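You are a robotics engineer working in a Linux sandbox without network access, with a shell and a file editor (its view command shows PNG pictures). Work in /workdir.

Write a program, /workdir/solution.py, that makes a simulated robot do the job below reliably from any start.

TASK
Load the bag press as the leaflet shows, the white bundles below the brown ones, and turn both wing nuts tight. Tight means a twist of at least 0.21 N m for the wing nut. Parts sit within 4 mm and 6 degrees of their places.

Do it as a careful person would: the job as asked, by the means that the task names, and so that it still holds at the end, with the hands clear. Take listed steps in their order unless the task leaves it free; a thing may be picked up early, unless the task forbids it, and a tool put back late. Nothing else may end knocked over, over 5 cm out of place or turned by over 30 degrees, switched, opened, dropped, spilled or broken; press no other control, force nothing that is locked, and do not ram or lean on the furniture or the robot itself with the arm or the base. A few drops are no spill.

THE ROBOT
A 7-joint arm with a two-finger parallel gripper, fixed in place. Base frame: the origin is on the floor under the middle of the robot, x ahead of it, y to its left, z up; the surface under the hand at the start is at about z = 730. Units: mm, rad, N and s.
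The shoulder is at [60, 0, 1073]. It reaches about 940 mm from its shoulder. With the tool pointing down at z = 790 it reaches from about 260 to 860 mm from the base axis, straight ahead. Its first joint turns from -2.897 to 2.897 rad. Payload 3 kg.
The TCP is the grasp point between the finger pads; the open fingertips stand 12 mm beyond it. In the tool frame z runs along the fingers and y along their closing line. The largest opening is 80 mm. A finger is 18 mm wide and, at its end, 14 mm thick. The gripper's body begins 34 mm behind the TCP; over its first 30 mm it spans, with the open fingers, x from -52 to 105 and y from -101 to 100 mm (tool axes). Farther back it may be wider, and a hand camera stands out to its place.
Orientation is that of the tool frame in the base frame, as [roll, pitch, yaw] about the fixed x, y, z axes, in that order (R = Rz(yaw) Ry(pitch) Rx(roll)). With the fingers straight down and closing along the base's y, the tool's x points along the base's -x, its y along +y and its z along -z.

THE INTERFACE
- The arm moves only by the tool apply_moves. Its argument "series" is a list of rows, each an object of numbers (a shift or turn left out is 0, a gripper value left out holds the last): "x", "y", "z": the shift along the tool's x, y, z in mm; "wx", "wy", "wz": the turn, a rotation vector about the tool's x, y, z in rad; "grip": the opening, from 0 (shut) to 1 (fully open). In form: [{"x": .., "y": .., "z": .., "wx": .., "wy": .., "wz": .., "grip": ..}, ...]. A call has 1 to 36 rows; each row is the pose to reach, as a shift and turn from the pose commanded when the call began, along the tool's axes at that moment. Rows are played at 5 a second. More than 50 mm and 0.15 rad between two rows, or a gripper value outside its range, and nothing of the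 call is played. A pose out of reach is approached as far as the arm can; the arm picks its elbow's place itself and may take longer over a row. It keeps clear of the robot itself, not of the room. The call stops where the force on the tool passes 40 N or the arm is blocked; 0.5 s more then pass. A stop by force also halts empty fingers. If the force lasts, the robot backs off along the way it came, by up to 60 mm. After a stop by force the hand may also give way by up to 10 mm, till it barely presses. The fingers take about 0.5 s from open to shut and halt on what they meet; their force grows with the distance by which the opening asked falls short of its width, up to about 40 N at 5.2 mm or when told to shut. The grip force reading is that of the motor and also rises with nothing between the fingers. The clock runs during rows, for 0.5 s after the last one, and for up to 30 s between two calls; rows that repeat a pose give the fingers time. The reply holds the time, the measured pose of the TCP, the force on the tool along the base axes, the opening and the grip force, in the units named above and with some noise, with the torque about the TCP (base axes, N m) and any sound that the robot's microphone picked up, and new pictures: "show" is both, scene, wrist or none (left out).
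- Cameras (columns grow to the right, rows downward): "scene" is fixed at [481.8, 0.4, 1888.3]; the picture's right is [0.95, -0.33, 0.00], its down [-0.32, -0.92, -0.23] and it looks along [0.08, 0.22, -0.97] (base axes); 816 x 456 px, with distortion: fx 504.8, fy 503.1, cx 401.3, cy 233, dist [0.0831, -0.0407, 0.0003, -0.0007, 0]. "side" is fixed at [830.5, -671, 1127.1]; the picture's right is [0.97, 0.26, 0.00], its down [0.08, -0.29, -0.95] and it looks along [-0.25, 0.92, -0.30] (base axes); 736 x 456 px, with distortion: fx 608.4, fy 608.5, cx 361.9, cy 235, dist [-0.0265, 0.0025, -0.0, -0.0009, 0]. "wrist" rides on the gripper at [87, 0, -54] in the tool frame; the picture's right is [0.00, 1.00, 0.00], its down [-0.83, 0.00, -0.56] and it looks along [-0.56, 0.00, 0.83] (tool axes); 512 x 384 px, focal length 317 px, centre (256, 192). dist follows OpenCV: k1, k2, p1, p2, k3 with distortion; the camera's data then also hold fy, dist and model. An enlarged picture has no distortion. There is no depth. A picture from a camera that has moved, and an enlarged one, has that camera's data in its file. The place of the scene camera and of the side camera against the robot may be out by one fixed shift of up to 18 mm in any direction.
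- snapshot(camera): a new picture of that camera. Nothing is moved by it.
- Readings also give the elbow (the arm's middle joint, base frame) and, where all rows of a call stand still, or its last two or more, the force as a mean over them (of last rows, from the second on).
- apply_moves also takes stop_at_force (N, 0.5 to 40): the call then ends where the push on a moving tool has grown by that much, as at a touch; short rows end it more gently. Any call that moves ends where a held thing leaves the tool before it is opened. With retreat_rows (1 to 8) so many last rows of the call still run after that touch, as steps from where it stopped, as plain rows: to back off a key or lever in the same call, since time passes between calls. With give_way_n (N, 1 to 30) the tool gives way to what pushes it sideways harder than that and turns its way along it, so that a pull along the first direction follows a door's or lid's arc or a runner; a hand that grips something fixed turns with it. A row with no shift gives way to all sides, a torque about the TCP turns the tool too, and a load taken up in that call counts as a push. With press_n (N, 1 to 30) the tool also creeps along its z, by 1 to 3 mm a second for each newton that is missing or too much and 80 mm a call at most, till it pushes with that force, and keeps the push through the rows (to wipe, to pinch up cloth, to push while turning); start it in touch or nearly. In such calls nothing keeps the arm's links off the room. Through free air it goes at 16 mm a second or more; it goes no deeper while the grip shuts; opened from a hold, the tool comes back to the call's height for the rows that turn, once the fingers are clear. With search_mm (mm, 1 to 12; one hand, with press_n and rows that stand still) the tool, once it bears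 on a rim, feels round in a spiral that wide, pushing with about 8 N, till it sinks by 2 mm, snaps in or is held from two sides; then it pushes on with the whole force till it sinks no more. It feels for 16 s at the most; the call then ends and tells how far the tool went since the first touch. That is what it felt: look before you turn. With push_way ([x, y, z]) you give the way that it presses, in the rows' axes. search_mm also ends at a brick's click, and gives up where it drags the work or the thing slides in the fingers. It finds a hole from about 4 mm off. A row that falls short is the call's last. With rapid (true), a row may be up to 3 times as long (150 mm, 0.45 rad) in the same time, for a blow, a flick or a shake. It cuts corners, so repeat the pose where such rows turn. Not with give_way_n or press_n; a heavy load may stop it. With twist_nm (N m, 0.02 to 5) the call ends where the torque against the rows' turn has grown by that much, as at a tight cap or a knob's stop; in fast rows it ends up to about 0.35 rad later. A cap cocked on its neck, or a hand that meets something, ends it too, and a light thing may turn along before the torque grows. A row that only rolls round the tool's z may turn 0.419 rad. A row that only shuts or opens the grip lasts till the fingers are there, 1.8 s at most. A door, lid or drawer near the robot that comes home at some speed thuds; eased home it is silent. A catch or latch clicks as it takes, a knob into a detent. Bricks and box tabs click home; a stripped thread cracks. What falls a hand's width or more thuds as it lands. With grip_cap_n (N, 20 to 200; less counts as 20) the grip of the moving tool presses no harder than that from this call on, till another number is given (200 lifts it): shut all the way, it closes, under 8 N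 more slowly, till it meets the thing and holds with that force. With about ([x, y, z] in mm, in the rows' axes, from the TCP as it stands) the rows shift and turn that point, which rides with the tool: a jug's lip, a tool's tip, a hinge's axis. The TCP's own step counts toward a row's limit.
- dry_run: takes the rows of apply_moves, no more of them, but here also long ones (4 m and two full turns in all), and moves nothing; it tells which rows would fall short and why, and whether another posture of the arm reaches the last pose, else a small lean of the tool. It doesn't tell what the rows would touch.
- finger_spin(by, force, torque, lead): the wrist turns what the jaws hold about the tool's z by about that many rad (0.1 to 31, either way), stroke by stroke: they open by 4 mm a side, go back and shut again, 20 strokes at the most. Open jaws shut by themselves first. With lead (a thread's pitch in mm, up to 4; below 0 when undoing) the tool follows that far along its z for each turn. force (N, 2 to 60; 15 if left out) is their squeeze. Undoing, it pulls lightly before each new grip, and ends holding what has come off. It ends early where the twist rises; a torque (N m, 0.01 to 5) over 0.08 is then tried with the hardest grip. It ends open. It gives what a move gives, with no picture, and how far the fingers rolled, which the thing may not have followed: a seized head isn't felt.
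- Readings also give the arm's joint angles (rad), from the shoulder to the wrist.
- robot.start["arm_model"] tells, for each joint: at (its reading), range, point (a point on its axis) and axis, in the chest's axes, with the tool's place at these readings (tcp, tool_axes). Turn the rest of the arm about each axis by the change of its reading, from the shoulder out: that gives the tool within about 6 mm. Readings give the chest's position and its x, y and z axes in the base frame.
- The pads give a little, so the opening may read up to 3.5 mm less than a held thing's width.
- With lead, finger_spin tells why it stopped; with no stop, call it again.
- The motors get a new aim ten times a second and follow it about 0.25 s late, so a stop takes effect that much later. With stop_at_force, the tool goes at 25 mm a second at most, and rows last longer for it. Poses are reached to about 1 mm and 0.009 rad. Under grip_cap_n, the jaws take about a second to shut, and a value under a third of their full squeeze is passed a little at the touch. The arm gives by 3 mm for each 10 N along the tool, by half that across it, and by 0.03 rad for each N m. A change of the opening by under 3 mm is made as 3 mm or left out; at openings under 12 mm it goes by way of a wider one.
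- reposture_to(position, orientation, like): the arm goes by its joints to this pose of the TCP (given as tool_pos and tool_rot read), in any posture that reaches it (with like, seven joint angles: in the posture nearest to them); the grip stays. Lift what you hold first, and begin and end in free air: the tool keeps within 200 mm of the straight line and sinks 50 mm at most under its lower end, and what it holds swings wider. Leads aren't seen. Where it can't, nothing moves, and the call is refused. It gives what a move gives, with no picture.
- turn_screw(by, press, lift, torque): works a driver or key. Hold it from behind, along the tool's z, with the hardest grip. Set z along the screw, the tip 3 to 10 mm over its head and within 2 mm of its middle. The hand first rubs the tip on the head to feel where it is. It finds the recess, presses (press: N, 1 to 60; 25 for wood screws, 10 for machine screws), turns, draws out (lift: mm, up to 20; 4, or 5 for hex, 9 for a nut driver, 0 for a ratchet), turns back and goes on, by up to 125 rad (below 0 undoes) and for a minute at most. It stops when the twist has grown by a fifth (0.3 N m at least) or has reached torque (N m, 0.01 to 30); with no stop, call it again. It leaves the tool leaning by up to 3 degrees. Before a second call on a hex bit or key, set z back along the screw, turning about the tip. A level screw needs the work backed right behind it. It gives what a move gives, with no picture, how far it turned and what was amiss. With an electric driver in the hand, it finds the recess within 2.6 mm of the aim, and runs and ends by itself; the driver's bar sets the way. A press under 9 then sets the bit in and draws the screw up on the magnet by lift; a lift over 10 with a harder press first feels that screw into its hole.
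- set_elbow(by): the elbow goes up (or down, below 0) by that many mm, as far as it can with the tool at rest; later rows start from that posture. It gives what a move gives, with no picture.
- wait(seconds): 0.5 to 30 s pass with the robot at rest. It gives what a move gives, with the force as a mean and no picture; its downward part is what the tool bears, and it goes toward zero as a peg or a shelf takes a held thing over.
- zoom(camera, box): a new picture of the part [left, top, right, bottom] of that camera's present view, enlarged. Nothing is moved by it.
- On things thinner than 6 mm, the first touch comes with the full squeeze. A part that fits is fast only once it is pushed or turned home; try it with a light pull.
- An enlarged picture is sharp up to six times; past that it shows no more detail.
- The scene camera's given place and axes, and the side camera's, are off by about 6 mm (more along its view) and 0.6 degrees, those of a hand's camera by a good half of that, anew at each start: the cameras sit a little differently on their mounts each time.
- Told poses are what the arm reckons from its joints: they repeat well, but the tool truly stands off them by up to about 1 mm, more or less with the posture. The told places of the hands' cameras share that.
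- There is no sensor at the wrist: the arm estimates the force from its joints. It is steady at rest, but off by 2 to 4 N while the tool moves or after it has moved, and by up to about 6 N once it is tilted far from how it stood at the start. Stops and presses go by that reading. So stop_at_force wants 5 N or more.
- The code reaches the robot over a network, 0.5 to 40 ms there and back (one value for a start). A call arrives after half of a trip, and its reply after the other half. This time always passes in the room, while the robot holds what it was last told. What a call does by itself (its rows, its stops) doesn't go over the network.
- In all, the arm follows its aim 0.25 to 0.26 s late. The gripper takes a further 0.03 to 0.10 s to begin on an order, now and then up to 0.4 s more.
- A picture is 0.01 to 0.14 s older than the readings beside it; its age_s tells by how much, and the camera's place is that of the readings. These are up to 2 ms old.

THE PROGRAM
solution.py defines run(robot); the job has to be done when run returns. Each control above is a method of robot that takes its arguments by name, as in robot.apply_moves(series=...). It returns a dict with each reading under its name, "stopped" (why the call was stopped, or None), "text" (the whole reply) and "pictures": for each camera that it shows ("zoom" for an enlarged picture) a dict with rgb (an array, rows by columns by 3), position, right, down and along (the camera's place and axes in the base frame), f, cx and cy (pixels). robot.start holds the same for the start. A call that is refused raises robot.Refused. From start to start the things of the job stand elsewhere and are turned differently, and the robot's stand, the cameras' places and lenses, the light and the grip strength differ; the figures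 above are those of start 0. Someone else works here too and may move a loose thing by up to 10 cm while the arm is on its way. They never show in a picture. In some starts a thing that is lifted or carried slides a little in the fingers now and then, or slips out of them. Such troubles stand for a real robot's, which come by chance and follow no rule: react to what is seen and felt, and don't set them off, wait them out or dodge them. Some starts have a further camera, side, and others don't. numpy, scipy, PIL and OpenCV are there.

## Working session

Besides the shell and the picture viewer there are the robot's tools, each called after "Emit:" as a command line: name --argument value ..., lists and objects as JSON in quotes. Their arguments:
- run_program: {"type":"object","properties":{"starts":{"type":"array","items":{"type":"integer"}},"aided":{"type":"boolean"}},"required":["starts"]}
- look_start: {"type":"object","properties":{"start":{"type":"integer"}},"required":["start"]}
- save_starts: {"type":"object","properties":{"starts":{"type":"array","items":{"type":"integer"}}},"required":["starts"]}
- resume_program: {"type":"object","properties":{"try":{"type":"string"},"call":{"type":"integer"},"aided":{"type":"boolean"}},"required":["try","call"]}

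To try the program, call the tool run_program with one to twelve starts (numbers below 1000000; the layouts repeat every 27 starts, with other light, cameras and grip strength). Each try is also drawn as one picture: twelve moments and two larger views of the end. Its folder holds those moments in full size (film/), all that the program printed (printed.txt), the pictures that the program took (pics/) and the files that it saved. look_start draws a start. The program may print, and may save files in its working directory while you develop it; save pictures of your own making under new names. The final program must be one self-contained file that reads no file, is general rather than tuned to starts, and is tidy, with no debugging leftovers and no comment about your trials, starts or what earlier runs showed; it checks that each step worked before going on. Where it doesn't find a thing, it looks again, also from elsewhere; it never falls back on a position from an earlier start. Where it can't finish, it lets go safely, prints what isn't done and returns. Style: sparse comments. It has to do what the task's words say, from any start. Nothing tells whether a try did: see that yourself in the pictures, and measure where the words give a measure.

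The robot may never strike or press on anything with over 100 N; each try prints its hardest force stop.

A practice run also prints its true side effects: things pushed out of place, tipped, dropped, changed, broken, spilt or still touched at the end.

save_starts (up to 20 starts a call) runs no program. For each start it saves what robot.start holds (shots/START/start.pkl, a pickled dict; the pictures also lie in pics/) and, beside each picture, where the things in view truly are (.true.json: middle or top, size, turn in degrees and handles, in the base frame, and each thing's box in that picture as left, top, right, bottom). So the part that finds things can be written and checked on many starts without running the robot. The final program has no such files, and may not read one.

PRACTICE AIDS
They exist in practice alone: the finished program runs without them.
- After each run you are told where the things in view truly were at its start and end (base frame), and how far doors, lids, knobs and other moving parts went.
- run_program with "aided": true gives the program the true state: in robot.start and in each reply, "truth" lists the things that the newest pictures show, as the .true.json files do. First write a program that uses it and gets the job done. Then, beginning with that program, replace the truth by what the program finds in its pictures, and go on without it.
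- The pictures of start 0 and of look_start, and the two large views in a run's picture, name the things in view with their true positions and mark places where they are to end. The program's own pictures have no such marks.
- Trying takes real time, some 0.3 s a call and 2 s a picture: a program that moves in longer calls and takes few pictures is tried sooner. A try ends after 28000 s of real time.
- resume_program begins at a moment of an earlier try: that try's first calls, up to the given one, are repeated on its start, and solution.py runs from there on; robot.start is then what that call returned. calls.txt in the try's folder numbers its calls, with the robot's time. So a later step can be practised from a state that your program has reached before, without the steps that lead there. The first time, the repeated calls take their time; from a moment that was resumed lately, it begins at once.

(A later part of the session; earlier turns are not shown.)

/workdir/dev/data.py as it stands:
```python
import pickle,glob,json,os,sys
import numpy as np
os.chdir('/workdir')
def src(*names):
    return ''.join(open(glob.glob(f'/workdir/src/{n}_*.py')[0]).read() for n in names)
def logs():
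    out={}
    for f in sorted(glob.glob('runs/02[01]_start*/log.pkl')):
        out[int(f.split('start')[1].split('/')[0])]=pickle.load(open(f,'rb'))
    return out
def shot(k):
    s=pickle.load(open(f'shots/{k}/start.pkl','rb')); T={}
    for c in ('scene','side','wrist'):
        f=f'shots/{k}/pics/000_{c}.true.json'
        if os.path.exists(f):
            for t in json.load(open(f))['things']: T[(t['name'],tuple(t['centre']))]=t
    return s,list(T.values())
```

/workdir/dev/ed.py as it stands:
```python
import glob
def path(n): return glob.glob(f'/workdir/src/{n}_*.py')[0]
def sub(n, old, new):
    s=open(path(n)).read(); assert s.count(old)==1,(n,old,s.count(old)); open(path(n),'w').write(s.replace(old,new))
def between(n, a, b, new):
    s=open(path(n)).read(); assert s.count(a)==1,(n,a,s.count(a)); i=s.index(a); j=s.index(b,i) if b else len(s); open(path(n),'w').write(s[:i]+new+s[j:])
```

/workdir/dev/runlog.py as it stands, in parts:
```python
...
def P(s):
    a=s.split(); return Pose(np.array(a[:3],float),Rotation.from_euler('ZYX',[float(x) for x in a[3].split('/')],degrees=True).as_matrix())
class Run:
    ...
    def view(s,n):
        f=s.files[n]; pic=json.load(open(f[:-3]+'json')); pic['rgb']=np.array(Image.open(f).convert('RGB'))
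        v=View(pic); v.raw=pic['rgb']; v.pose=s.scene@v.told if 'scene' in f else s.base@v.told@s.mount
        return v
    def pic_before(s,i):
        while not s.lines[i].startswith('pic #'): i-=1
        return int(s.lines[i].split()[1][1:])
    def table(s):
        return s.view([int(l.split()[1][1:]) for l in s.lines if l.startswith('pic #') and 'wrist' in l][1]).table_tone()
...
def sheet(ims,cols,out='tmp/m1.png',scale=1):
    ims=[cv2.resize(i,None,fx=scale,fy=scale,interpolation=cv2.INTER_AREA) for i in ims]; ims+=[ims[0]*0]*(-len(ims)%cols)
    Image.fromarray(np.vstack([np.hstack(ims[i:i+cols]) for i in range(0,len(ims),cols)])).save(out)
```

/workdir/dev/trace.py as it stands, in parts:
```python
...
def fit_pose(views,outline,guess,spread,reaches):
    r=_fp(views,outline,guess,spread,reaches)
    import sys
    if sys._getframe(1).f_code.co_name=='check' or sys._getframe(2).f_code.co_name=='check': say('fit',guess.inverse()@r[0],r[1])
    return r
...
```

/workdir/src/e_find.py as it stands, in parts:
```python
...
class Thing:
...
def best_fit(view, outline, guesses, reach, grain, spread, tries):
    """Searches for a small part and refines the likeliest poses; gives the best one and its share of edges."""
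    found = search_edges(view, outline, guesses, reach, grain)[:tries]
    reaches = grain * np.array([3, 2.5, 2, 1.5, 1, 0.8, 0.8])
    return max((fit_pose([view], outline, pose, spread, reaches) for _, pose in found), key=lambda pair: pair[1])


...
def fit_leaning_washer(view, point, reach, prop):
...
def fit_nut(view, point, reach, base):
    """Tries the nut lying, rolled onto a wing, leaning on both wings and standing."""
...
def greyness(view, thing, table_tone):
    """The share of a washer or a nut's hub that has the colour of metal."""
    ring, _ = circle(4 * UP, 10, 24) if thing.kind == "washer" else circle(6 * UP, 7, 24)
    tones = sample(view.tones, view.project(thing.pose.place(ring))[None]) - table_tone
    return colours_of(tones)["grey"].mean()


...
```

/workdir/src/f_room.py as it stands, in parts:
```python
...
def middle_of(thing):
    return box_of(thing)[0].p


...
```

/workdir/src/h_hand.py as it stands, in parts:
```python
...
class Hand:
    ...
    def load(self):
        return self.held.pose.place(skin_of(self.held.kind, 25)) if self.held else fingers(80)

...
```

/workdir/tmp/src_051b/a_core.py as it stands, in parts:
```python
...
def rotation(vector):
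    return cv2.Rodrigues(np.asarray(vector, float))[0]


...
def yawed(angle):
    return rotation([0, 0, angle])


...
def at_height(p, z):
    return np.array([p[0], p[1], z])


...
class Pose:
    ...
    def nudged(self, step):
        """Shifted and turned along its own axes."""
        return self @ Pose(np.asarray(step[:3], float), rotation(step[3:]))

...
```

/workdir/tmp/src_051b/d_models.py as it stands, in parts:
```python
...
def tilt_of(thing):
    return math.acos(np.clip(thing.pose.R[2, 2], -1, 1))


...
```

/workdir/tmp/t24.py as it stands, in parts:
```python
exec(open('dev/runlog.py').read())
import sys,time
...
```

Emit:
resume_program --try "053_start1082" --call 789 --aided true

```text
start 1082: the program ran to its end; ended at 1234 s after 9 calls; force stops 0; side effects: none; picture: runs/054_start1082/film.png
truly, at the start (base frame, mm): press bed middle [459.0, 467.0, 801.0], turned -43.0 degrees; white bag bundle middle [134.0, 604.0, 738.0], turned 39.0 degrees; press board middle [597.0, 320.0, 735.0], turned 39.0 degrees; white bag bundle middle [333.0, 388.0, 738.0], turned -41.0 degrees; press board middle [637.0, 232.0, 735.0], turned 43.0 degrees; brown bag bundle middle [243.0, 579.0, 738.0], turned 54.0 degrees; press board middle [780.0, 109.0, 735.0], turned -107.0 degrees; brown bag bundle middle [26.0, 708.0, 738.0], turned -172.0 degrees; press beam middle [515.0, 577.0, 741.0], turned -51.0 degrees; washer middle [306.0, 725.0, 748.0], turned -43.0 degrees; washer middle [346.0, 688.0, 748.0], turned -43.0 degrees; wing nut middle [154.0, 756.0, 739.0], turned 161.0 degrees; wing nut middle [413.0, 768.0, 739.0], turned -152.0 degrees
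truly, at the end (base frame, mm): press bed middle [450.0, 475.0, 801.0], turned -43.0 degrees; white bag bundle middle [451.0, 475.0, 778.0], turned -43.0 degrees; press board middle [451.0, 475.0, 817.0], turned 137.0 degrees; white bag bundle middle [452.0, 474.0, 752.0], turned -43.0 degrees; press board middle [451.0, 476.0, 765.0], turned 137.0 degrees; brown bag bundle middle [451.0, 474.0, 804.0], turned -43.0 degrees; press board middle [451.0, 475.0, 791.0], turned -43.0 degrees; brown bag bundle middle [450.0, 475.0, 830.0], turned 136.0 degrees; press beam middle [449.0, 476.0, 848.0], turned -44.0 degrees; washer middle [372.0, 549.0, 861.0], turned 177.0 degrees; washer middle [529.0, 401.0, 861.0], turned -72.0 degrees; wing nut middle [339.0, 572.0, 741.0], turned 137.0 degrees; wing nut middle [529.0, 401.0, 877.0], turned -65.0 degrees; leaflet middle [697.0, 728.0, 863.0], turned -46.0 degrees
[538.3, 393.7, 863.7] 55.9
[('press bed', [459.0, 468.0, 801.0], -43.0, 0), ('press beam', [459.0, 468.0, 849.0], -43.0, 0)]
time_s: 1225.4
tool_pos: [547.5, 385.3, 863.3]
tool_rot: [3.14, -0.012, 2.398]
force: [-12.6, 11.5, -0.3]
ft_torque: [0.04, 0.13, 0.08]
opening: 55.9
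grip_force: 26.0
joint angles: [0.668, 0.497, -0.003, 1.946, 0.021, 0.7, 1.395]
elbow: [235.0, 137.9, 1311.0]
joints allow a turn about the tool's z of: [1.222, -5.585]
chest position: [-0.3, 0.4, 1073.0]
chest axes: [[1.0, 0.0, 0.0003], [0.0, 1.0, -0.0003], [-0.0003, 0.0003, 1.0]]
[('press bed', [459.0, 468.0, 801.0], -43.0, 0), ('press beam', [460.0, 466.0, 848.0], -43.0, 0)]
time_s: 1227.6
tool_pos: [567.0, 366.1, 863.6]
tool_rot: [3.134, -0.004, 2.389]
force: [-0.7, -0.6, 0.2]
ft_torque: [-0.01, -0.06, 0.17]
opening: 0.0
grip_force: 9.6
joint angles: [0.641, 0.504, -0.017, 1.934, 0.019, 0.698, 1.363]
elbow: [241.0, 132.8, 1309.9]
joints allow a turn about the tool's z of: [1.222, -5.585]
chest position: [-0.1, 0.2, 1073.0]
chest axes: [[1.0, -0.0001, 0.0001], [0.0001, 1.0, -0.0001], [-0.0001, 0.0001, 1.0]]
stopped in row 10: the held thing left the tool; the comman
[('press bed', [459.0, 467.0, 801.0], -43.0, 0), ('press beam', [460.0, 466.0, 848.0], -43.0, 0)]
time_s: 1231.7
tool_pos: [548.9, 382.1, 864.3]
tool_rot: [3.133, 0.005, 2.382]
force: [14.0, -14.7, -0.7]
ft_torque: [0.16, -0.05, 0.36]
opening: 0.0
grip_force: 20.7
joint angles: [0.681, 0.49, -0.017, 1.958, 0.005, 0.684, 1.422]
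elbow: [232.9, 138.1, 1312.9]
joints allow a turn about the tool's z of: [1.222, -5.585]
chest position: [0.4, -0.2, 1073.0]
chest axes: [[1.0, 0.0, -0.0004], [0.0, 1.0, 0.0003], [0.0004, -0.0003, 1.0]]
[('press bed', [451.0, 475.0, 801.0], -43.0, 0), ('press beam', [449.0, 476.0, 849.0], -43.0, 0)]
time_s: 1233.5
tool_pos: [548.5, 382.6, 864.7]
tool_rot: [3.131, 0.007, 2.383]
force: [0.3, -2.4, 0.7]
mean force: [0.57, -2.62, 0.8]
ft_torque: [0.23, 0.0, 0.15]
opening: 72.2
grip_force: 0.0
joint angles: [0.682, 0.489, -0.017, 1.958, 0.003, 0.682, 1.424]
elbow: [232.9, 138.1, 1312.9]
joints allow
[('press bed', [450.0, 475.0, 801.0], -43.0, 0), ('press beam', [449.0, 476.0, 848.0], -44.0, 0)]
```

```bash
cd /workdir; dev/lg 053_start1084 'fit_stud|stud_tip|find_bed|find_studs|= shift' 120 | awk '/= shift/{n++} n>=2' | head -48; echo; dev/lg 053_start1087 'fit_stud|stud_tip|find_bed|find_studs|= shift' 120 | awk '/= shift/{n++} n>=2' | head -14
```

```text
= shift <463.1 280.3 864.0 h135.1/0.0> False <457.0 286.0 864.3 h135.4/0.3> F [-14.9, 13.2, 1.5] T 0.01 op 56.00 
. fit_stud 0.22
= stud_tip -1 2.36
. fit_stud 0.20
= stud_tip 1 2.36
= find_bed <372.2 369.7 730.0 135.4>
. fit_stud 0.90
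= stud_tip -1 2.36 -> [448.5, 294.7, 872.0]
. fit_stud 0.94
= stud_tip 1 2.36 -> [295.3, 447.3, 872.0]
= find_studs <371.9 371.0 730.0 135.1>
= shift <463.3 280.0 864.0 h135.1/0.0> False <458.2 285.0 863.3 h135.4/0.0> F [-13.0, 13.7, 2.9] T 0.02 op 56.00 
. fit_stud 0.08
= stud_tip -1 2.36
. fit_stud 0.08
= stud_tip 1 2.36
= find_bed <374.2 367.7 730.0 135.4>
. fit_stud 0.46
= stud_tip -1 2.36
. fit_stud 0.96
= stud_tip 1 2.36 -> [295.5, 447.2, 872.0]
= find_bed <371.8 370.1 730.0 135.4>
!! find_studs the studs aren't to be seen
. fit_stud 0.94
= stud_tip 1 2.36 -> [295.5, 447.4, 872.0]
= shift <464.2 280.9 864.0 h135.4/0.0> False <459.6 285.7 864.3 h135.9/0.2> F [-12.4, 14.6, 2.0] T -0.04 op 56.00 
. fit_stud 0.10
= stud_tip -1 2.36
. fit_stud 0.10
= stud_tip 1 2.36
= find_bed <374.8 368.4 730.0 135.7>
. fit_stud 0.88
= stud_tip -1 2.37 -> [449.1, 294.4, 872.0]
. fit_stud 0.96
= stud_tip 1 2.37 -> [296.0, 447.1, 872.0]
= find_studs <372.5 370.7 730.0 135.1>
= shift <463.9 279.7 864.0 h135.1/0.0> False <458.7 284.6 863.8 h135.4/0.4> F [-15.7, 14.2, 2.2] T 0.01 op 56.00 
. fit_stud 0.08
= stud_tip -1 2.36
. fit_stud 0.08
= stud_tip 1 2.36
= find_bed <375.1 367.2 730.0 135.3>
. fit_stud 0.44
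= stud_tip -1 2.36
. fit_stud 0.96
= stud_tip 1 2.36 -> [296.0, 447.1, 872.0]
= find_bed <372.7 369.5 730.0 135.4>
!! find_studs the studs aren't to be seen

= shift <560.6 -180.7 864.0 h97.6/0.0> False <560.1 -172.6 863.1 h98.1/0.4> F [-2.6, 20.0, 0.5] T 0.09 op 55.90 
. fit_stud 0.36
= stud_tip -1 1.70
. fit_stud 0.28
= stud_tip 1 1.70
= find_bed <545.0 -66.0 730.0 98.1>
. fit_stud 0.38
= stud_tip -1 1.71
. fit_stud 0.23
= stud_tip 1 1.71
= find_bed <545.4 -66.2 730.0 98.1>
!! find_studs the studs aren't to be seen
. fit_stud 0.47
= stud_tip 1 4.85
```

```bash
cd /workdir; cat src/c_view.py | sed -n 1,202p
```

```text
# ---------------------------------------------------------------- pictures

def camera_pose(picture):
    axes = np.c_[picture["right"], picture["down"], picture["along"]]
    return Pose(np.array(picture["position"], float), Rotation.from_matrix(axes).as_matrix())


def sample(image, pixels):
    return cv2.remap(image, np.asarray(pixels, np.float32), None, cv2.INTER_LINEAR, borderMode=cv2.BORDER_REPLICATE)


def ramp(x, zero, one):
    return np.clip((x - zero) / (one - zero), 0, 1)


def edge_strength(change):
    """The size of a change of colour, with hue counting more than brightness."""
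    return np.linalg.norm(3 * change - 2 * change.mean(-1, keepdims=True), axis=-1)


class View:
    """A picture and its camera. Its tones are log(red/green), log(blue/green) and log(green)."""

    def __init__(self, picture):
        self.rgb = cv2.GaussianBlur(np.asarray(picture["rgb"], np.float32), (0, 0), 0.7)
        red, green, blue = cv2.split(np.log(self.rgb + 4))
        self.tones = cv2.merge([red - green, blue - green, green])
        self.pose = self.told = camera_pose(picture)
        self.focal = np.array([picture["f"], picture.get("fy", picture["f"])])
        self.middle = np.array([picture["cx"], picture["cy"]]) - 0.5
        self.radial = picture["dist"][:2] if "dist" in picture else (0, 0)
        self.size = np.array(self.rgb.shape[1::-1])
        self.blind = np.zeros(self.rgb.shape[:2], np.uint8)
        smooth = cv2.blur(self.rgb, (1, 5))
        self.noise = 2 * np.percentile(edge_strength(smooth[::4, 2::4] - smooth[::4, :-2:4]), 40)

    def project(self, points):
        local = self.pose.local(points)
        flat = np.clip(local[..., :2] / np.maximum(local[..., 2:], 1), -1.2, 1.2)
        r2 = (flat ** 2).sum(-1, keepdims=True)
        return flat * (1 + self.radial[0] * r2 + self.radial[1] * r2 ** 2) * self.focal + self.middle

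    def holds(self, pixels, border=0):
        return np.all((pixels >= border) & (pixels <= self.size - 1 - border), axis=-1)

    def pixels_per_mm(self, point):
        return self.focal[0] / self.pose.local(point)[2]

    def table_tone(self):
        """The table is the greenest large thing in view."""
        tones = self.tones[::3, ::3].reshape(-1, 3)
        return np.median(tones[tones[:, 0] < np.percentile(tones[:, 0], 12) + 0.06], axis=0)

    def on_level(self, pixel, z):
        ray = self.pose.R @ np.r_[(pixel - self.middle) / self.focal, 1]
        return self.pose.p + ray * (z - self.pose.p[2]) / ray[2]

    def from_above(self, point, half, grain):
        """Part of the picture, as the camera would take it if it looked straight down."""
        n = round(half / grain)
        x, y = np.meshgrid(*[np.arange(-n, n + 1) * grain] * 2)
        eye = (self.pose.p - point) / grain
        return View({"rgb": sample(self.rgb, self.project(point + np.dstack([x, -y, 0 * x]))),
                     "position": self.pose.p, "right": (1, 0, 0), "down": (0, -1, 0), "along": -UP,
                     "f": eye[2], "cx": n + eye[0] + 0.5, "cy": n - eye[1] + 0.5})

    def edges_near(self, pixels, normals, reach):
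        """For each pixel, the offset along its normal to the likeliest edge, and how clear that is."""
        steps = np.arange(-math.ceil(reach) - 2, math.ceil(reach) + 3)
        grid = pixels[:, None] + steps[:, None] * normals[:, None]
        along = normals[:, None, ::-1] * [1, -1]
        profile = sum(sample(self.rgb, grid + t * along) for t in (-1.5, 0, 1.5)) / 3
        slope = edge_strength(profile[:, 2:] - profile[:, :-2])
        before, here, after = slope[:, :-2], slope[:, 1:-1], slope[:, 2:]
        offsets = steps[2:-2] + np.clip(0.5 * (after - before) / np.maximum(2 * here - before - after, 1e-6), -1, 1)
        peak = np.maximum(here - self.noise, 0) * ((here >= before) & (here > after))
        clear = peak / (peak + 15)
        best = np.arange(len(pixels)), np.argmax(clear * np.exp(-(offsets / reach) ** 2), axis=1)
        return offsets[best], clear[best]


class Camera:
    """Its told pose is corrected by base, in the base frame, and by mount, in its own."""

    def __init__(self, robot, name):
        self.robot, self.name = robot, name
        self.base = self.mount = frame()

    def corrected(self, view):
        view.pose = self.base @ view.told @ self.mount
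        return view

    def snapshot(self):
        return self.corrected(View(self.robot.snapshot(camera=self.name)["pictures"][self.name]))


class HandCamera(Camera):
    def __init__(self, arm):
        super().__init__(arm.robot, "wrist")
        self.arm = arm
        self.lens = View(arm.robot.start["pictures"]["wrist"])
        self.eye = arm.pose.inverse() @ self.lens.told

    def pose_at(self, tool):
        return tool @ self.eye @ self.mount

    def snapshot(self):
        """The fingers leave two blind spots."""
        view = super().snapshot()
        for finger in np.split(self.arm.pose.place(fingers(self.arm.opening)), 2):
            cv2.fillConvexPoly(view.blind, cv2.convexHull(np.int32(view.project(finger))), 1)
        view.blind = cv2.dilate(view.blind, np.ones((9, 9)))
        return view

    def zoom(self, point, radius):
        lens = self.lens
        lens.pose = self.pose_at(self.arm.pose)
        half = lens.size * np.clip(radius * lens.pixels_per_mm(point) / lens.size[1], 1 / 12, 1 / 2)
        middle = np.clip(lens.project(point), half, lens.size - half)
        box = np.r_[middle - half, middle + half].round().astype(int).tolist()
        return self.corrected(View(self.robot.zoom(camera=self.name, box=box)["pictures"]["zoom"]))


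def drawn(view, outline, pose):
    """An outline's points, with their pixels and their normals in the picture."""
    points, tangents = outline(pose.local(view.pose.p))
    pixels = view.project(pose.place(points))
    ahead = view.project(pose.place(points + 0.1 * tangents)) - pixels
    return points, pixels, ahead[:, ::-1] * [1, -1] / (np.linalg.norm(ahead, axis=1, keepdims=True) + 1e-9)


def search_edges(view, outline, guesses, reach, grain):
    """Slides each guess over the picture, up to reach mm and level; gives (score, pose) pairs, the best first."""
    scale = min(1.0, 1 / (grain * view.pixels_per_mm(guesses[0].p)))
    small = cv2.resize(view.rgb, None, fx=scale, fy=scale, interpolation=cv2.INTER_AREA)
    gx, gy = (cv2.Sobel(small, cv2.CV_32F, *d, scale=0.25) for d in ((1, 0), (0, 1)))
    slopes = [edge_strength(gx * math.cos(a) + gy * math.sin(a)) for a in np.arange(12) * pi / 12]
    n = math.ceil(reach * scale * view.pixels_per_mm(guesses[0].p))
    maps = np.array([np.pad(cv2.GaussianBlur(np.maximum(here - across, 0) / (here + 12), (0, 0), 0.8), 2 * n + 1)
                     for here, across in zip(slopes, slopes[6:] + slopes[:6])])
    windows = np.lib.stride_tricks.sliding_window_view(maps, (2 * n + 1, 2 * n + 1), axis=(1, 2))
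    found = []
    for guess in guesses:
        _, pixels, normals = drawn(view, outline, guess)
        bins = np.round(np.arctan2(normals[:, 1], normals[:, 0]) * 12 / pi).astype(int) % 12
        corners = np.round((pixels + 0.5) * scale - 0.5).astype(int) + n + 1
        u, v = np.clip(corners, 0, np.array(windows.shape[2:0:-1]) - 1).T
        _, score, _, shift = cv2.minMaxLoc(windows[bins, v, u].mean(0))
        pixel = view.project(guess.p) + (np.array(shift) - n) / scale
        found.append((score, Pose(view.on_level(pixel, guess.p[2]), guess.R)))
    return sorted(found, key=lambda pair: -pair[0])


def fit_edges(views, outline, pose_of, spread, reaches):
    """Fits an outline to the edges in the views.

    pose_of(x, view) poses it for the unknowns x, which start at 0 and are known to about spread.
    reaches are the search widths in mm, round by round. Gives x and the share of the outline that lies on an edge.
    """
    spread = np.asarray(spread, float)
    x = np.zeros(len(spread))
    share = 0.0
    for reach in reaches:
        rows = []
        for view in views:
            pose = pose_of(x, view)
            points, pixels, normals = drawn(view, outline, pose)
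            seen = view.holds(pixels, 4)
            if seen.sum() < 8:
                continue
            points, pixels, normals = points[seen], pixels[seen], normals[seen]
            wide = max(1.5, reach * view.pixels_per_mm(pose.p))
            offsets, clear = view.edges_near(pixels, normals, wide)
            slopes = [((view.project(pose_of(x + 1e-3 * step, view).place(points)) - pixels) * normals).sum(1) / 1e-3
                      for step in np.diag(spread)]
            rows.append(np.c_[np.transpose(slopes), offsets, clear, np.full(len(points), wide)])
        if not rows:
            return x, 0.0
        rows = np.vstack(rows)
        J, (offsets, clear, wide) = rows[:, :-3], rows[:, -3:].T
        step = np.zeros(len(x))
        for tolerance in (0.6, 0.4, 0.3, 0.3):
            weights = clear / (1 + ((offsets - J @ step) / (tolerance * wide)) ** 2) ** 2 / (1 + 0.3 * wide) ** 2
            step = np.linalg.solve((J.T * weights) @ J + np.eye(len(x)), (J.T * weights) @ offsets - x / spread)
        x = x + step * spread
        share = float(np.mean(ramp(clear, 0.1, 0.4) * np.exp(-((offsets - J @ step) / (0.7 * wide)) ** 2)))
    return x, share


def fit_pose(views, outline, guess, spread, reaches):
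    """Refines a pose; spread holds how far it may be off along and about its own axes."""
    free = np.flatnonzero(spread)

    def pose_of(x, _=None):
        step = np.zeros(6)
        step[free] = x
        return guess.nudged(step)

    x, share = fit_edges(views, outline, pose_of, np.asarray(spread)[free], reaches)
    return pose_of(x), share
```

```bash
cd /workdir; cat > tmp/t30.py <<'EOF'
exec(open('dev/runlog.py').read())
ims=[]
for name in ('053_start1084','053_start1087'):
    r=Run(name); seen=0
    for i,l in enumerate(r.lines):
        seen+=l.startswith('= shift')
        if seen>=2 and l.startswith('. fit_stud') and 0.2<float(l.split()[-1])<0.5:
            v=r.view(r.pic_before(i)); ims.append(cv2.putText(cv2.resize(v.raw,(240,240)),name[-4:]+' '+l.split()[-1]+' #%d'%r.pic_before(i),(3,15),0,.5,(255,0,255)))
sheet(ims[:6]+ims[-6:],6); print(len(ims))
EOF
python3 tmp/t30.py
```

```text
27
```

View /workdir/tmp/m1.png

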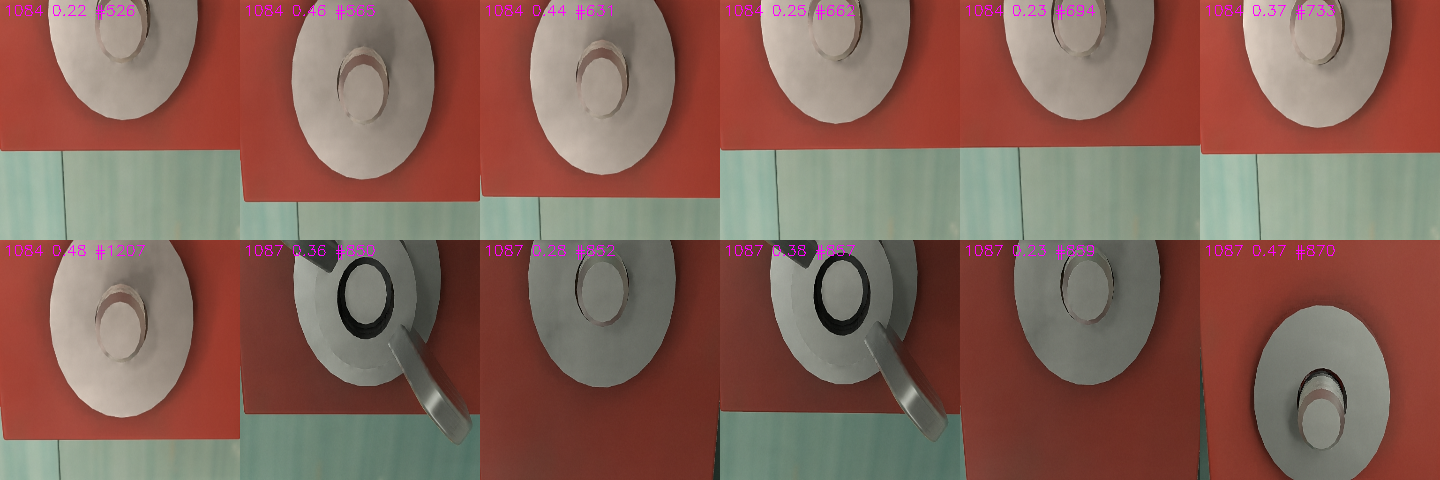

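```bash
cd /workdir; dev/lg 053_start1099 '' 140 | awk '/tilt 180\] \[-108/{n=1} n' | grep -E 'measure_metal|fit_|identify|grey' | head -16; echo; dev/lg 053_start1095 '' 140 | awk '/^DROP/{n=1} n' | grep -E 'measure_metal|fit_|identify|grey' | head -12; grep -n -B6 'STOP' runs/053_start1095/log.txt | cut -c1-200 | head -20; cat tmp/t24.py
```

```text
. fit_stud 0.91
> measure_metal metal<182.6 555.2 730.0 0.0>0.36 #769
. fit_nut [<185.6 551.1 730.9 17.8/-9.2/0.3> 0.39]
. fit_washer [<184.0 553.3 730.0 0.0> 0.18]
= identify . metal<182.6 555.2 730.0 0.0>0.36
> measure_metal metal<506.6 375.5 730.0 0.0>0.09 #772
. fit_nut [<517.1 378.3 745.5 45.1/67.8/-179.8> 0.33]
. fit_washer [<515.2 383.4 730.0 -0.0/-0.0/0.0> 0.10]
= identify . metal<506.6 375.5 730.0 0.0>0.09
> measure_metal metal<182.6 549.5 730.0 0.0>0.31 #780
. fit_nut [<184.0 551.8 731.2 21.8/-10.1/1.2> 0.34]
. fit_washer [<183.9 553.9 730.0 0.0/-0.0/-0.0> 0.21]
= identify . metal<182.6 549.5 730.0 0.0>0.31
> measure_metal metal<610.6 -114.5 730.0 0.0>0.08 #786
. fit_nut [<575.1 -132.4 739.8 129.0/67.8/83.7> 0.36]
. fit_washer [<586.0 -122.9 730.0 -0.0/0.0/-0.0> 0.04]

. fit_washer [<385.6 459.4 860.1 -0.0/-0.0/0.0> 0.19]
. fit_stud 0.88
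> measure_metal metal<288.9 563.5 730.0 0.0>0.34 #408
. fit_nut [<302.7 580.9 746.1 47.1/65.4/-179.6> 0.48]
. fit_washer [<286.7 560.5 746.0 -0.0/-0.0/0.0> 0.40]
. greyness 0.00
= identify . metal<288.9 563.5 730.0 0.0>0.34
> measure_metal metal<99.4 716.4 730.0 0.0>0.49 #411
. fit_nut [<94.3 726.9 738.6 7.0/87.2/82.1> 0.76]
. fit_washer [<90.7 725.0 730.0 -0.0/0.0/-0.0> 0.14]
. greyness 1.00
= identify . metal<99.4 716.4 730.0 0.0>0.49 -> nut<94.3 726.9 738.6 7.0/87.2/82.1>0.76
205-      pic #192 wrist
206-      fit <0.2 0.4 -0.3 0.0/0.0/0.0> 0.99
207-    > take board<731.9 18.8 730.0 40.1/0.0/0.0>0.94 G<747.2 31.7 743.5 h-139.9/0.0>68 #192
208-      = lower 743.50 8 -> True <747.5 31.8 743.7 h-139.9/-0.1> F [-1.2, -0.3, -0.4] T 0.17 op 67.80 
209-      = grip 0 -> 55.40 <747.5 31.8 743.8 h-139.9/-0.1> F [-1.2, -0.2, -0.6] T 0.16 op 55.40 
210-  > hold_over [<308.7 384.7 812.1 44.3/0.0/0.0> <308.7 384.7 812.1 -135.7/0.0/0.0>] 4 #194
211:    STOP #195 stopped in row 4: the held thing left the tool; the commanded pose is now the measured one
exec(open('dev/runlog.py').read())
import sys,time
def run(name,only=None):
    r=Run(name); bed=None; rest=None
    for i,l in enumerate(r.lines):
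        if l.startswith('= find_studs'): bed=Thing('bed',P(re.findall(r'<([^>]*)>',l)[-1]))
        m=re.findall(r'rest<([^>]*)>',l)
        if m: rest=Thing('rest',P(m[-1]))
        if l.startswith('= identify') and bed:
            m=re.findall(r'(\w+)<([^>]*)>([\d.]+)',l); place=Thing(m[0][0],P(m[0][1])); pt=middle_of(place)
            v=r.view(r.pic_before(i))
            for prop in (bed,rest):
                if prop and gaps_to(pt,prop)<30:
                    t=time.time(); pose,s=fit_leaning_washer(v,pt,25,prop); th=Thing('washer',pose)
                    if s>0.55 and (len(m)<2 or s-0.15>float(m[1][2])-0.05): print(name,r.pic_before(i),prop.kind,prop.pose.local(middle_of(th)).round(),'tilt %.0f s %.2f grey %.2f'%(math.degrees(tilt_of(th)),s,greyness(v,th,r.table())),'old',m[1][::2] if len(m)>1 else None)
for n in sys.argv[1:]: run(n)
```

```bash
cd /workdir; cp -r src tmp/src_053; cat > tmp/e1.py <<'EOF'
exec(open('dev/ed.py').read())
between('e','def fit_leaning_washer','def fit_nut','''def fit_leaning_washer(view, point, reach, floors):
    guesses = [Pose(at_height(point, floor + 15 * math.sin(tilt)), yawed(radians(turn)) @ rotation([0, tilt, 0]))
               for floor, turn, tilt in product(floors, range(0, 360, 30), np.radians([18, 30, 42, 54]))]
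    return best_fit(view, washer_outline, guesses, reach, 0.6, [2, 2, 0.5, 0.1, 0.1, 0], 5)


''')
between('e','def fit_nut','def greyness','''def fit_nut(view, point, reach, base, lies):
    """Each lie is a tilt and a roll, in degrees."""
    guesses = []
    for tilt, roll in lies:
        on_end = tilt % 180 == 0
        for yaw in range(0, 180 if on_end else 360, 10 if on_end or (tilt, roll) == (88, 0) else 15):
            R = Rotation.from_euler("ZYZ", [yaw, tilt, roll], degrees=True).as_matrix()
            guesses.append(Pose(at_height(point, base + (13 if on_end else 10)) - 13 * R[:, 2], R))
    return best_fit(view, nut_outline, guesses, reach, 0.8, [4, 4, 4, 0.15, 0.15, 0.15], 6)


''')
EOF
python3 tmp/e1.py; cat > tmp/t31.py <<'EOF'
exec(open('dev/runlog.py').read())
import sys,time
from multiprocessing import Pool
def run(name):
    r=Run(name); out=[]; table=r.table()
    for i,l in enumerate(r.lines):
        if l.startswith('= identify'):
            m=re.findall(r'(\w+)<([^>]*)>([\d.]+)',l); place=Thing(m[0][0],P(m[0][1])); pt=middle_of(place)
            v=r.view(r.pic_before(i))
            a=Thing('washer',*fit_leaning_washer(v,pt,25,[730,738])); b=Thing('nut',*fit_nut(v,pt,25,730,[(180,0)]))
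            old=(m[1][0],float(m[1][2]),round(math.degrees(tilt_of(Thing('nut',P(m[1][1])))))) if len(m)>1 else ('none',0,0)
            out.append((name,r.pic_before(i),old,round(a.score,2),round(math.degrees(tilt_of(a))),round(greyness(v,a,table),2),round(b.score,2),round(math.degrees(tilt_of(b))),round(greyness(v,b,table),2)))
    return out
names=[d.split('/')[1] for p in sys.argv[1:] for d in sorted(glob.glob('runs/'+p+'*'))]
cv2.setNumThreads(1)
with Pool() as p: R=sum(p.map(run,names),[])
import pickle; pickle.dump(R,open('tmp/t31.pkl','wb')); print(len(R))
for x in R:
    w=x[3]-0.15>max(x[2][1],.45) and x[5]>.45; n=x[6]>max(x[2][1],.45) and x[8]>.45
    if w or n: print('W'*w+'N'*n,*x)
EOF
nproc; time python3 tmp/t31.py 053 051 | cut -c1-120 | head -60
```

```text
2
685Traceback (most recent call last):
  File "/workdir/tmp/t31.py", line 20, in <module>
    if w or n: print('W'*w+'N'*n,*x)
                           ~~~^~
TypeError: can't multiply sequence by non-int of type 'numpy.bool'

real	1m14.215s
user	2m13.876s
sys	0m1.517s
```

```bash
cd /workdir; python3 - <<'EOF' | cut -c1-130
import pickle
R=pickle.load(open('tmp/t31.pkl','rb')); seen={}
for x in R:
    w=bool(x[3]-0.15>max(x[2][1],.45) and x[5]>.45); n=bool(x[6]>max(x[2][1]-.05,.45) and x[8]>.45)
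    k=(x[0],w,n,x[2][0])
    if (w or n):
        seen[k]=seen.get(k,0)+1
        if seen[k]<3: print('W'*w+'N'*n,x[0][-4:],x[1],*x[2],'|',*map(float,x[3:6]),'|',*map(float,x[6:]))
print(seen.values())
print('standing nuts: old - inverted', sorted(round(x[2][1]-x[6],2) for x in R if x[2][0]=='nut' and x[2][2]<25)[:12])
print('lying nuts', sorted(round(x[2][1]-x[6],2) for x in R if x[2][0]=='nut' and x[2][2]>=25)[:8])
print('nuts - tilted washer', sorted(round(x[2][1]-x[3],2) for x in R if x[2][0]=='nut')[:8])
print('washers - tilted washer', sorted(round(x[2][1]-x[3],2) for x in R if x[2][0]=='washer' and x[2][2]<5)[:8])
EOF
```

```text
N 1082 597 nut 0.55 1 | 0.21 17.0 0.67 | 0.6 177.0 0.88
N 1082 649 nut 0.55 1 | 0.22 17.0 0.5 | 0.57 174.0 1.0
W 1084 1318 nut 0.5 90 | 0.83 53.0 1.0 | 0.41 174.0 0.88
W 1084 1447 nut 0.47 90 | 0.85 53.0 1.0 | 0.37 176.0 0.88
W 1084 1453 none 0 0 | 0.83 55.0 1.0 | 0.29 179.0 0.58
N 1087 500 nut 0.65 1 | 0.21 17.0 0.58 | 0.67 174.0 1.0
N 1087 592 nut 0.61 1 | 0.23 17.0 0.46 | 0.59 176.0 1.0
W 1088 456 washer 0.61 31 | 0.78 32.0 1.0 | 0.25 177.0 0.5
W 1088 544 none 0 0 | 0.84 58.0 0.92 | 0.2 178.0 0.0
W 1088 559 none 0 0 | 0.84 58.0 0.88 | 0.16 179.0 0.0
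W 1090 363 washer 0.73 34 | 0.89 33.0 1.0 | 0.29 175.0 0.83
W 1090 387 washer 0.74 32 | 0.9 31.0 1.0 | 0.3 176.0 0.83
W 1090 669 none 0 0 | 0.84 57.0 1.0 | 0.31 179.0 1.0
W 1090 805 none 0 0 | 0.84 58.0 1.0 | 0.35 177.0 1.0
W 1095 411 none 0 0 | 0.95 20.0 1.0 | 0.32 176.0 0.75
W 1095 434 none 0 0 | 0.94 20.0 1.0 | 0.36 177.0 0.0
N 1099 559 nut 0.54 8 | 0.23 17.0 0.67 | 0.61 178.0 1.0
N 1099 583 nut 0.56 2 | 0.21 17.0 0.67 | 0.57 178.0 1.0
N 1099 772 none 0 0 | 0.23 17.0 0.71 | 0.62 178.0 1.0
N 1099 786 none 0 0 | 0.29 41.0 0.79 | 0.62 178.0 0.92
W 1099 827 nut 0.47 89 | 0.83 53.0 1.0 | 0.39 173.0 0.88
W 1099 948 nut 0.47 89 | 0.82 53.0 0.79 | 0.37 173.0 0.88
N 1107 591 nut 0.57 1 | 0.22 17.0 0.71 | 0.52 177.0 0.96
N 1107 704 nut 0.56 2 | 0.23 17.0 0.71 | 0.53 175.0 1.0
N 1082 521 nut 0.57 2 | 0.19 17.0 0.67 | 0.58 179.0 0.96
N 1082 612 nut 0.54 2 | 0.22 17.0 0.5 | 0.59 178.0 1.0
N 1084 470 nut 0.6 2 | 0.24 17.0 0.79 | 0.61 178.0 1.0
N 1084 537 nut 0.48 1 | 0.28 29.0 0.46 | 0.61 176.0 1.0
N 1084 664 none 0 0 | 0.29 18.0 0.08 | 0.63 173.0 1.0
N 1085 693 nut 0.6 2 | 0.24 41.0 0.46 | 0.55 176.0 1.0
N 1087 439 nut 0.66 1 | 0.2 17.0 0.67 | 0.67 175.0 1.0
N 1087 528 nut 0.6 7 | 0.22 17.0 0.42 | 0.59 177.0 1.0
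N 1088 466 nut 0.59 2 | 0.2 17.0 0.62 | 0.6 176.0 0.79
N 1090 413 nut 0.56 7 | 0.25 54.0 0.58 | 0.55 178.0 1.0
N 1090 497 nut 0.58 7 | 0.21 17.0 0.42 | 0.55 176.0 1.0
N 1093 724 nut 0.57 8 | 0.27 42.0 0.38 | 0.53 179.0 1.0
N 1099 478 nut 0.6 9 | 0.19 17.0 0.71 | 0.6 176.0 1.0
N 1099 500 nut 0.58 1 | 0.23 16.0 0.79 | 0.57 176.0 1.0
N 1100 415 nut 0.63 2 | 0.25 16.0 0.71 | 0.59 177.0 1.0
dict_values([3, 2, 1, 8, 1, 3, 2, 2, 9, 4, 6, 3, 6, 2, 3, 1, 1, 2, 1, 2, 1, 2, 1])
standing nuts: old - inverted [-0.13, -0.07, -0.05, -0.05, -0.04, -0.04, -0.02, -0.02, -0.02, -0.01, -0.01, -0.01]
lying nuts [0.06, 0.07, 0.07, 0.07, 0.08, 0.08, 0.09, 0.09]
nuts - tilted washer [-0.38, -0.36, -0.36, -0.35, -0.33, 0.06, 0.09, 0.11]
washers - tilted washer [0.19, 0.23, 0.24, 0.26, 0.27, 0.27, 0.27, 0.27]
```

```bash
cd /workdir; cat > tmp/t32.py <<'EOF'
exec(open('dev/runlog.py').read())
import sys
from multiprocessing import Pool
def run(name):
    r=Run(name); out=[]
    for i,l in enumerate(r.lines):
        if l.startswith('< measure_metal nut'):
            m=re.findall(r'(\w+)<([^>]*)>([\d.]+)',l); nut=Thing('nut',P(m[0][1]))
            if tilt_of(nut)>0.4: continue
            j=i
            while not r.lines[j].startswith('> measure_metal'): j-=1
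            views=[r.view(int(x.split()[1][1:])) for x in r.lines[j:i] if x.startswith('pic #')]
            a=fit_pose(views,nut_outline,nut.pose,[3,3,1,0,0,.15],[4,3,2,1.5,1,.8])
            b=fit_pose(views,nut_outline,nut.pose.nudged([0,0,26,0,pi,0]),[3,3,1,0,0,.15],[4,3,2,1.5,1,.8])
            out.append((round(a[1]-b[1],2),name,round(a[1],2)))
    return out
names=[d.split('/')[1] for p in sys.argv[1:] for d in sorted(glob.glob('runs/'+p+'*'))]
cv2.setNumThreads(1)
with Pool() as p: R=sum(p.map(run,names),[])
print(len(R),sorted(R)[:8]); print(sorted(x[2] for x in R)[:10])
r=Run('053_start1099')
for a,b in ((772,786),):
    vs=[r.view(a),r.view(b)]
    pose,s=fit_nut(vs[0],np.array([182.6,555.2,740]),25,730,[(180,0)]); print(pose.p,s,[v.pose.p for v in vs])
ims=[cv2.resize(Run(n).view(k).raw,(320,240)) for n,k in (('053_start1099',772),('053_start1099',827),('053_start1084',1318),('051_start1084',664),('053_start1088',544))]
sheet(ims,5)
EOF
python3 tmp/t32.py 050 051 053
```

```text
80 [(0.18, '053_start1087', 0.49), (0.19, '050_start1106', 0.59), (0.2, '050_start1086', 0.59), (0.2, '053_start1087', 0.59), (0.21, '050_start1094', 0.57), (0.21, '050_start1105', 0.56), (0.21, '050_start1105', 0.58), (0.21, '053_start1082', 0.5)]
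[0.49, 0.5, 0.54, 0.54, 0.55, 0.55, 0.55, 0.55, 0.56, 0.56]
[182.03 544.96 759.02] 0.6225483374495134 [array([163.13, 469.59, 982.76]), array([162.74, 464.3 , 983.37])]
```

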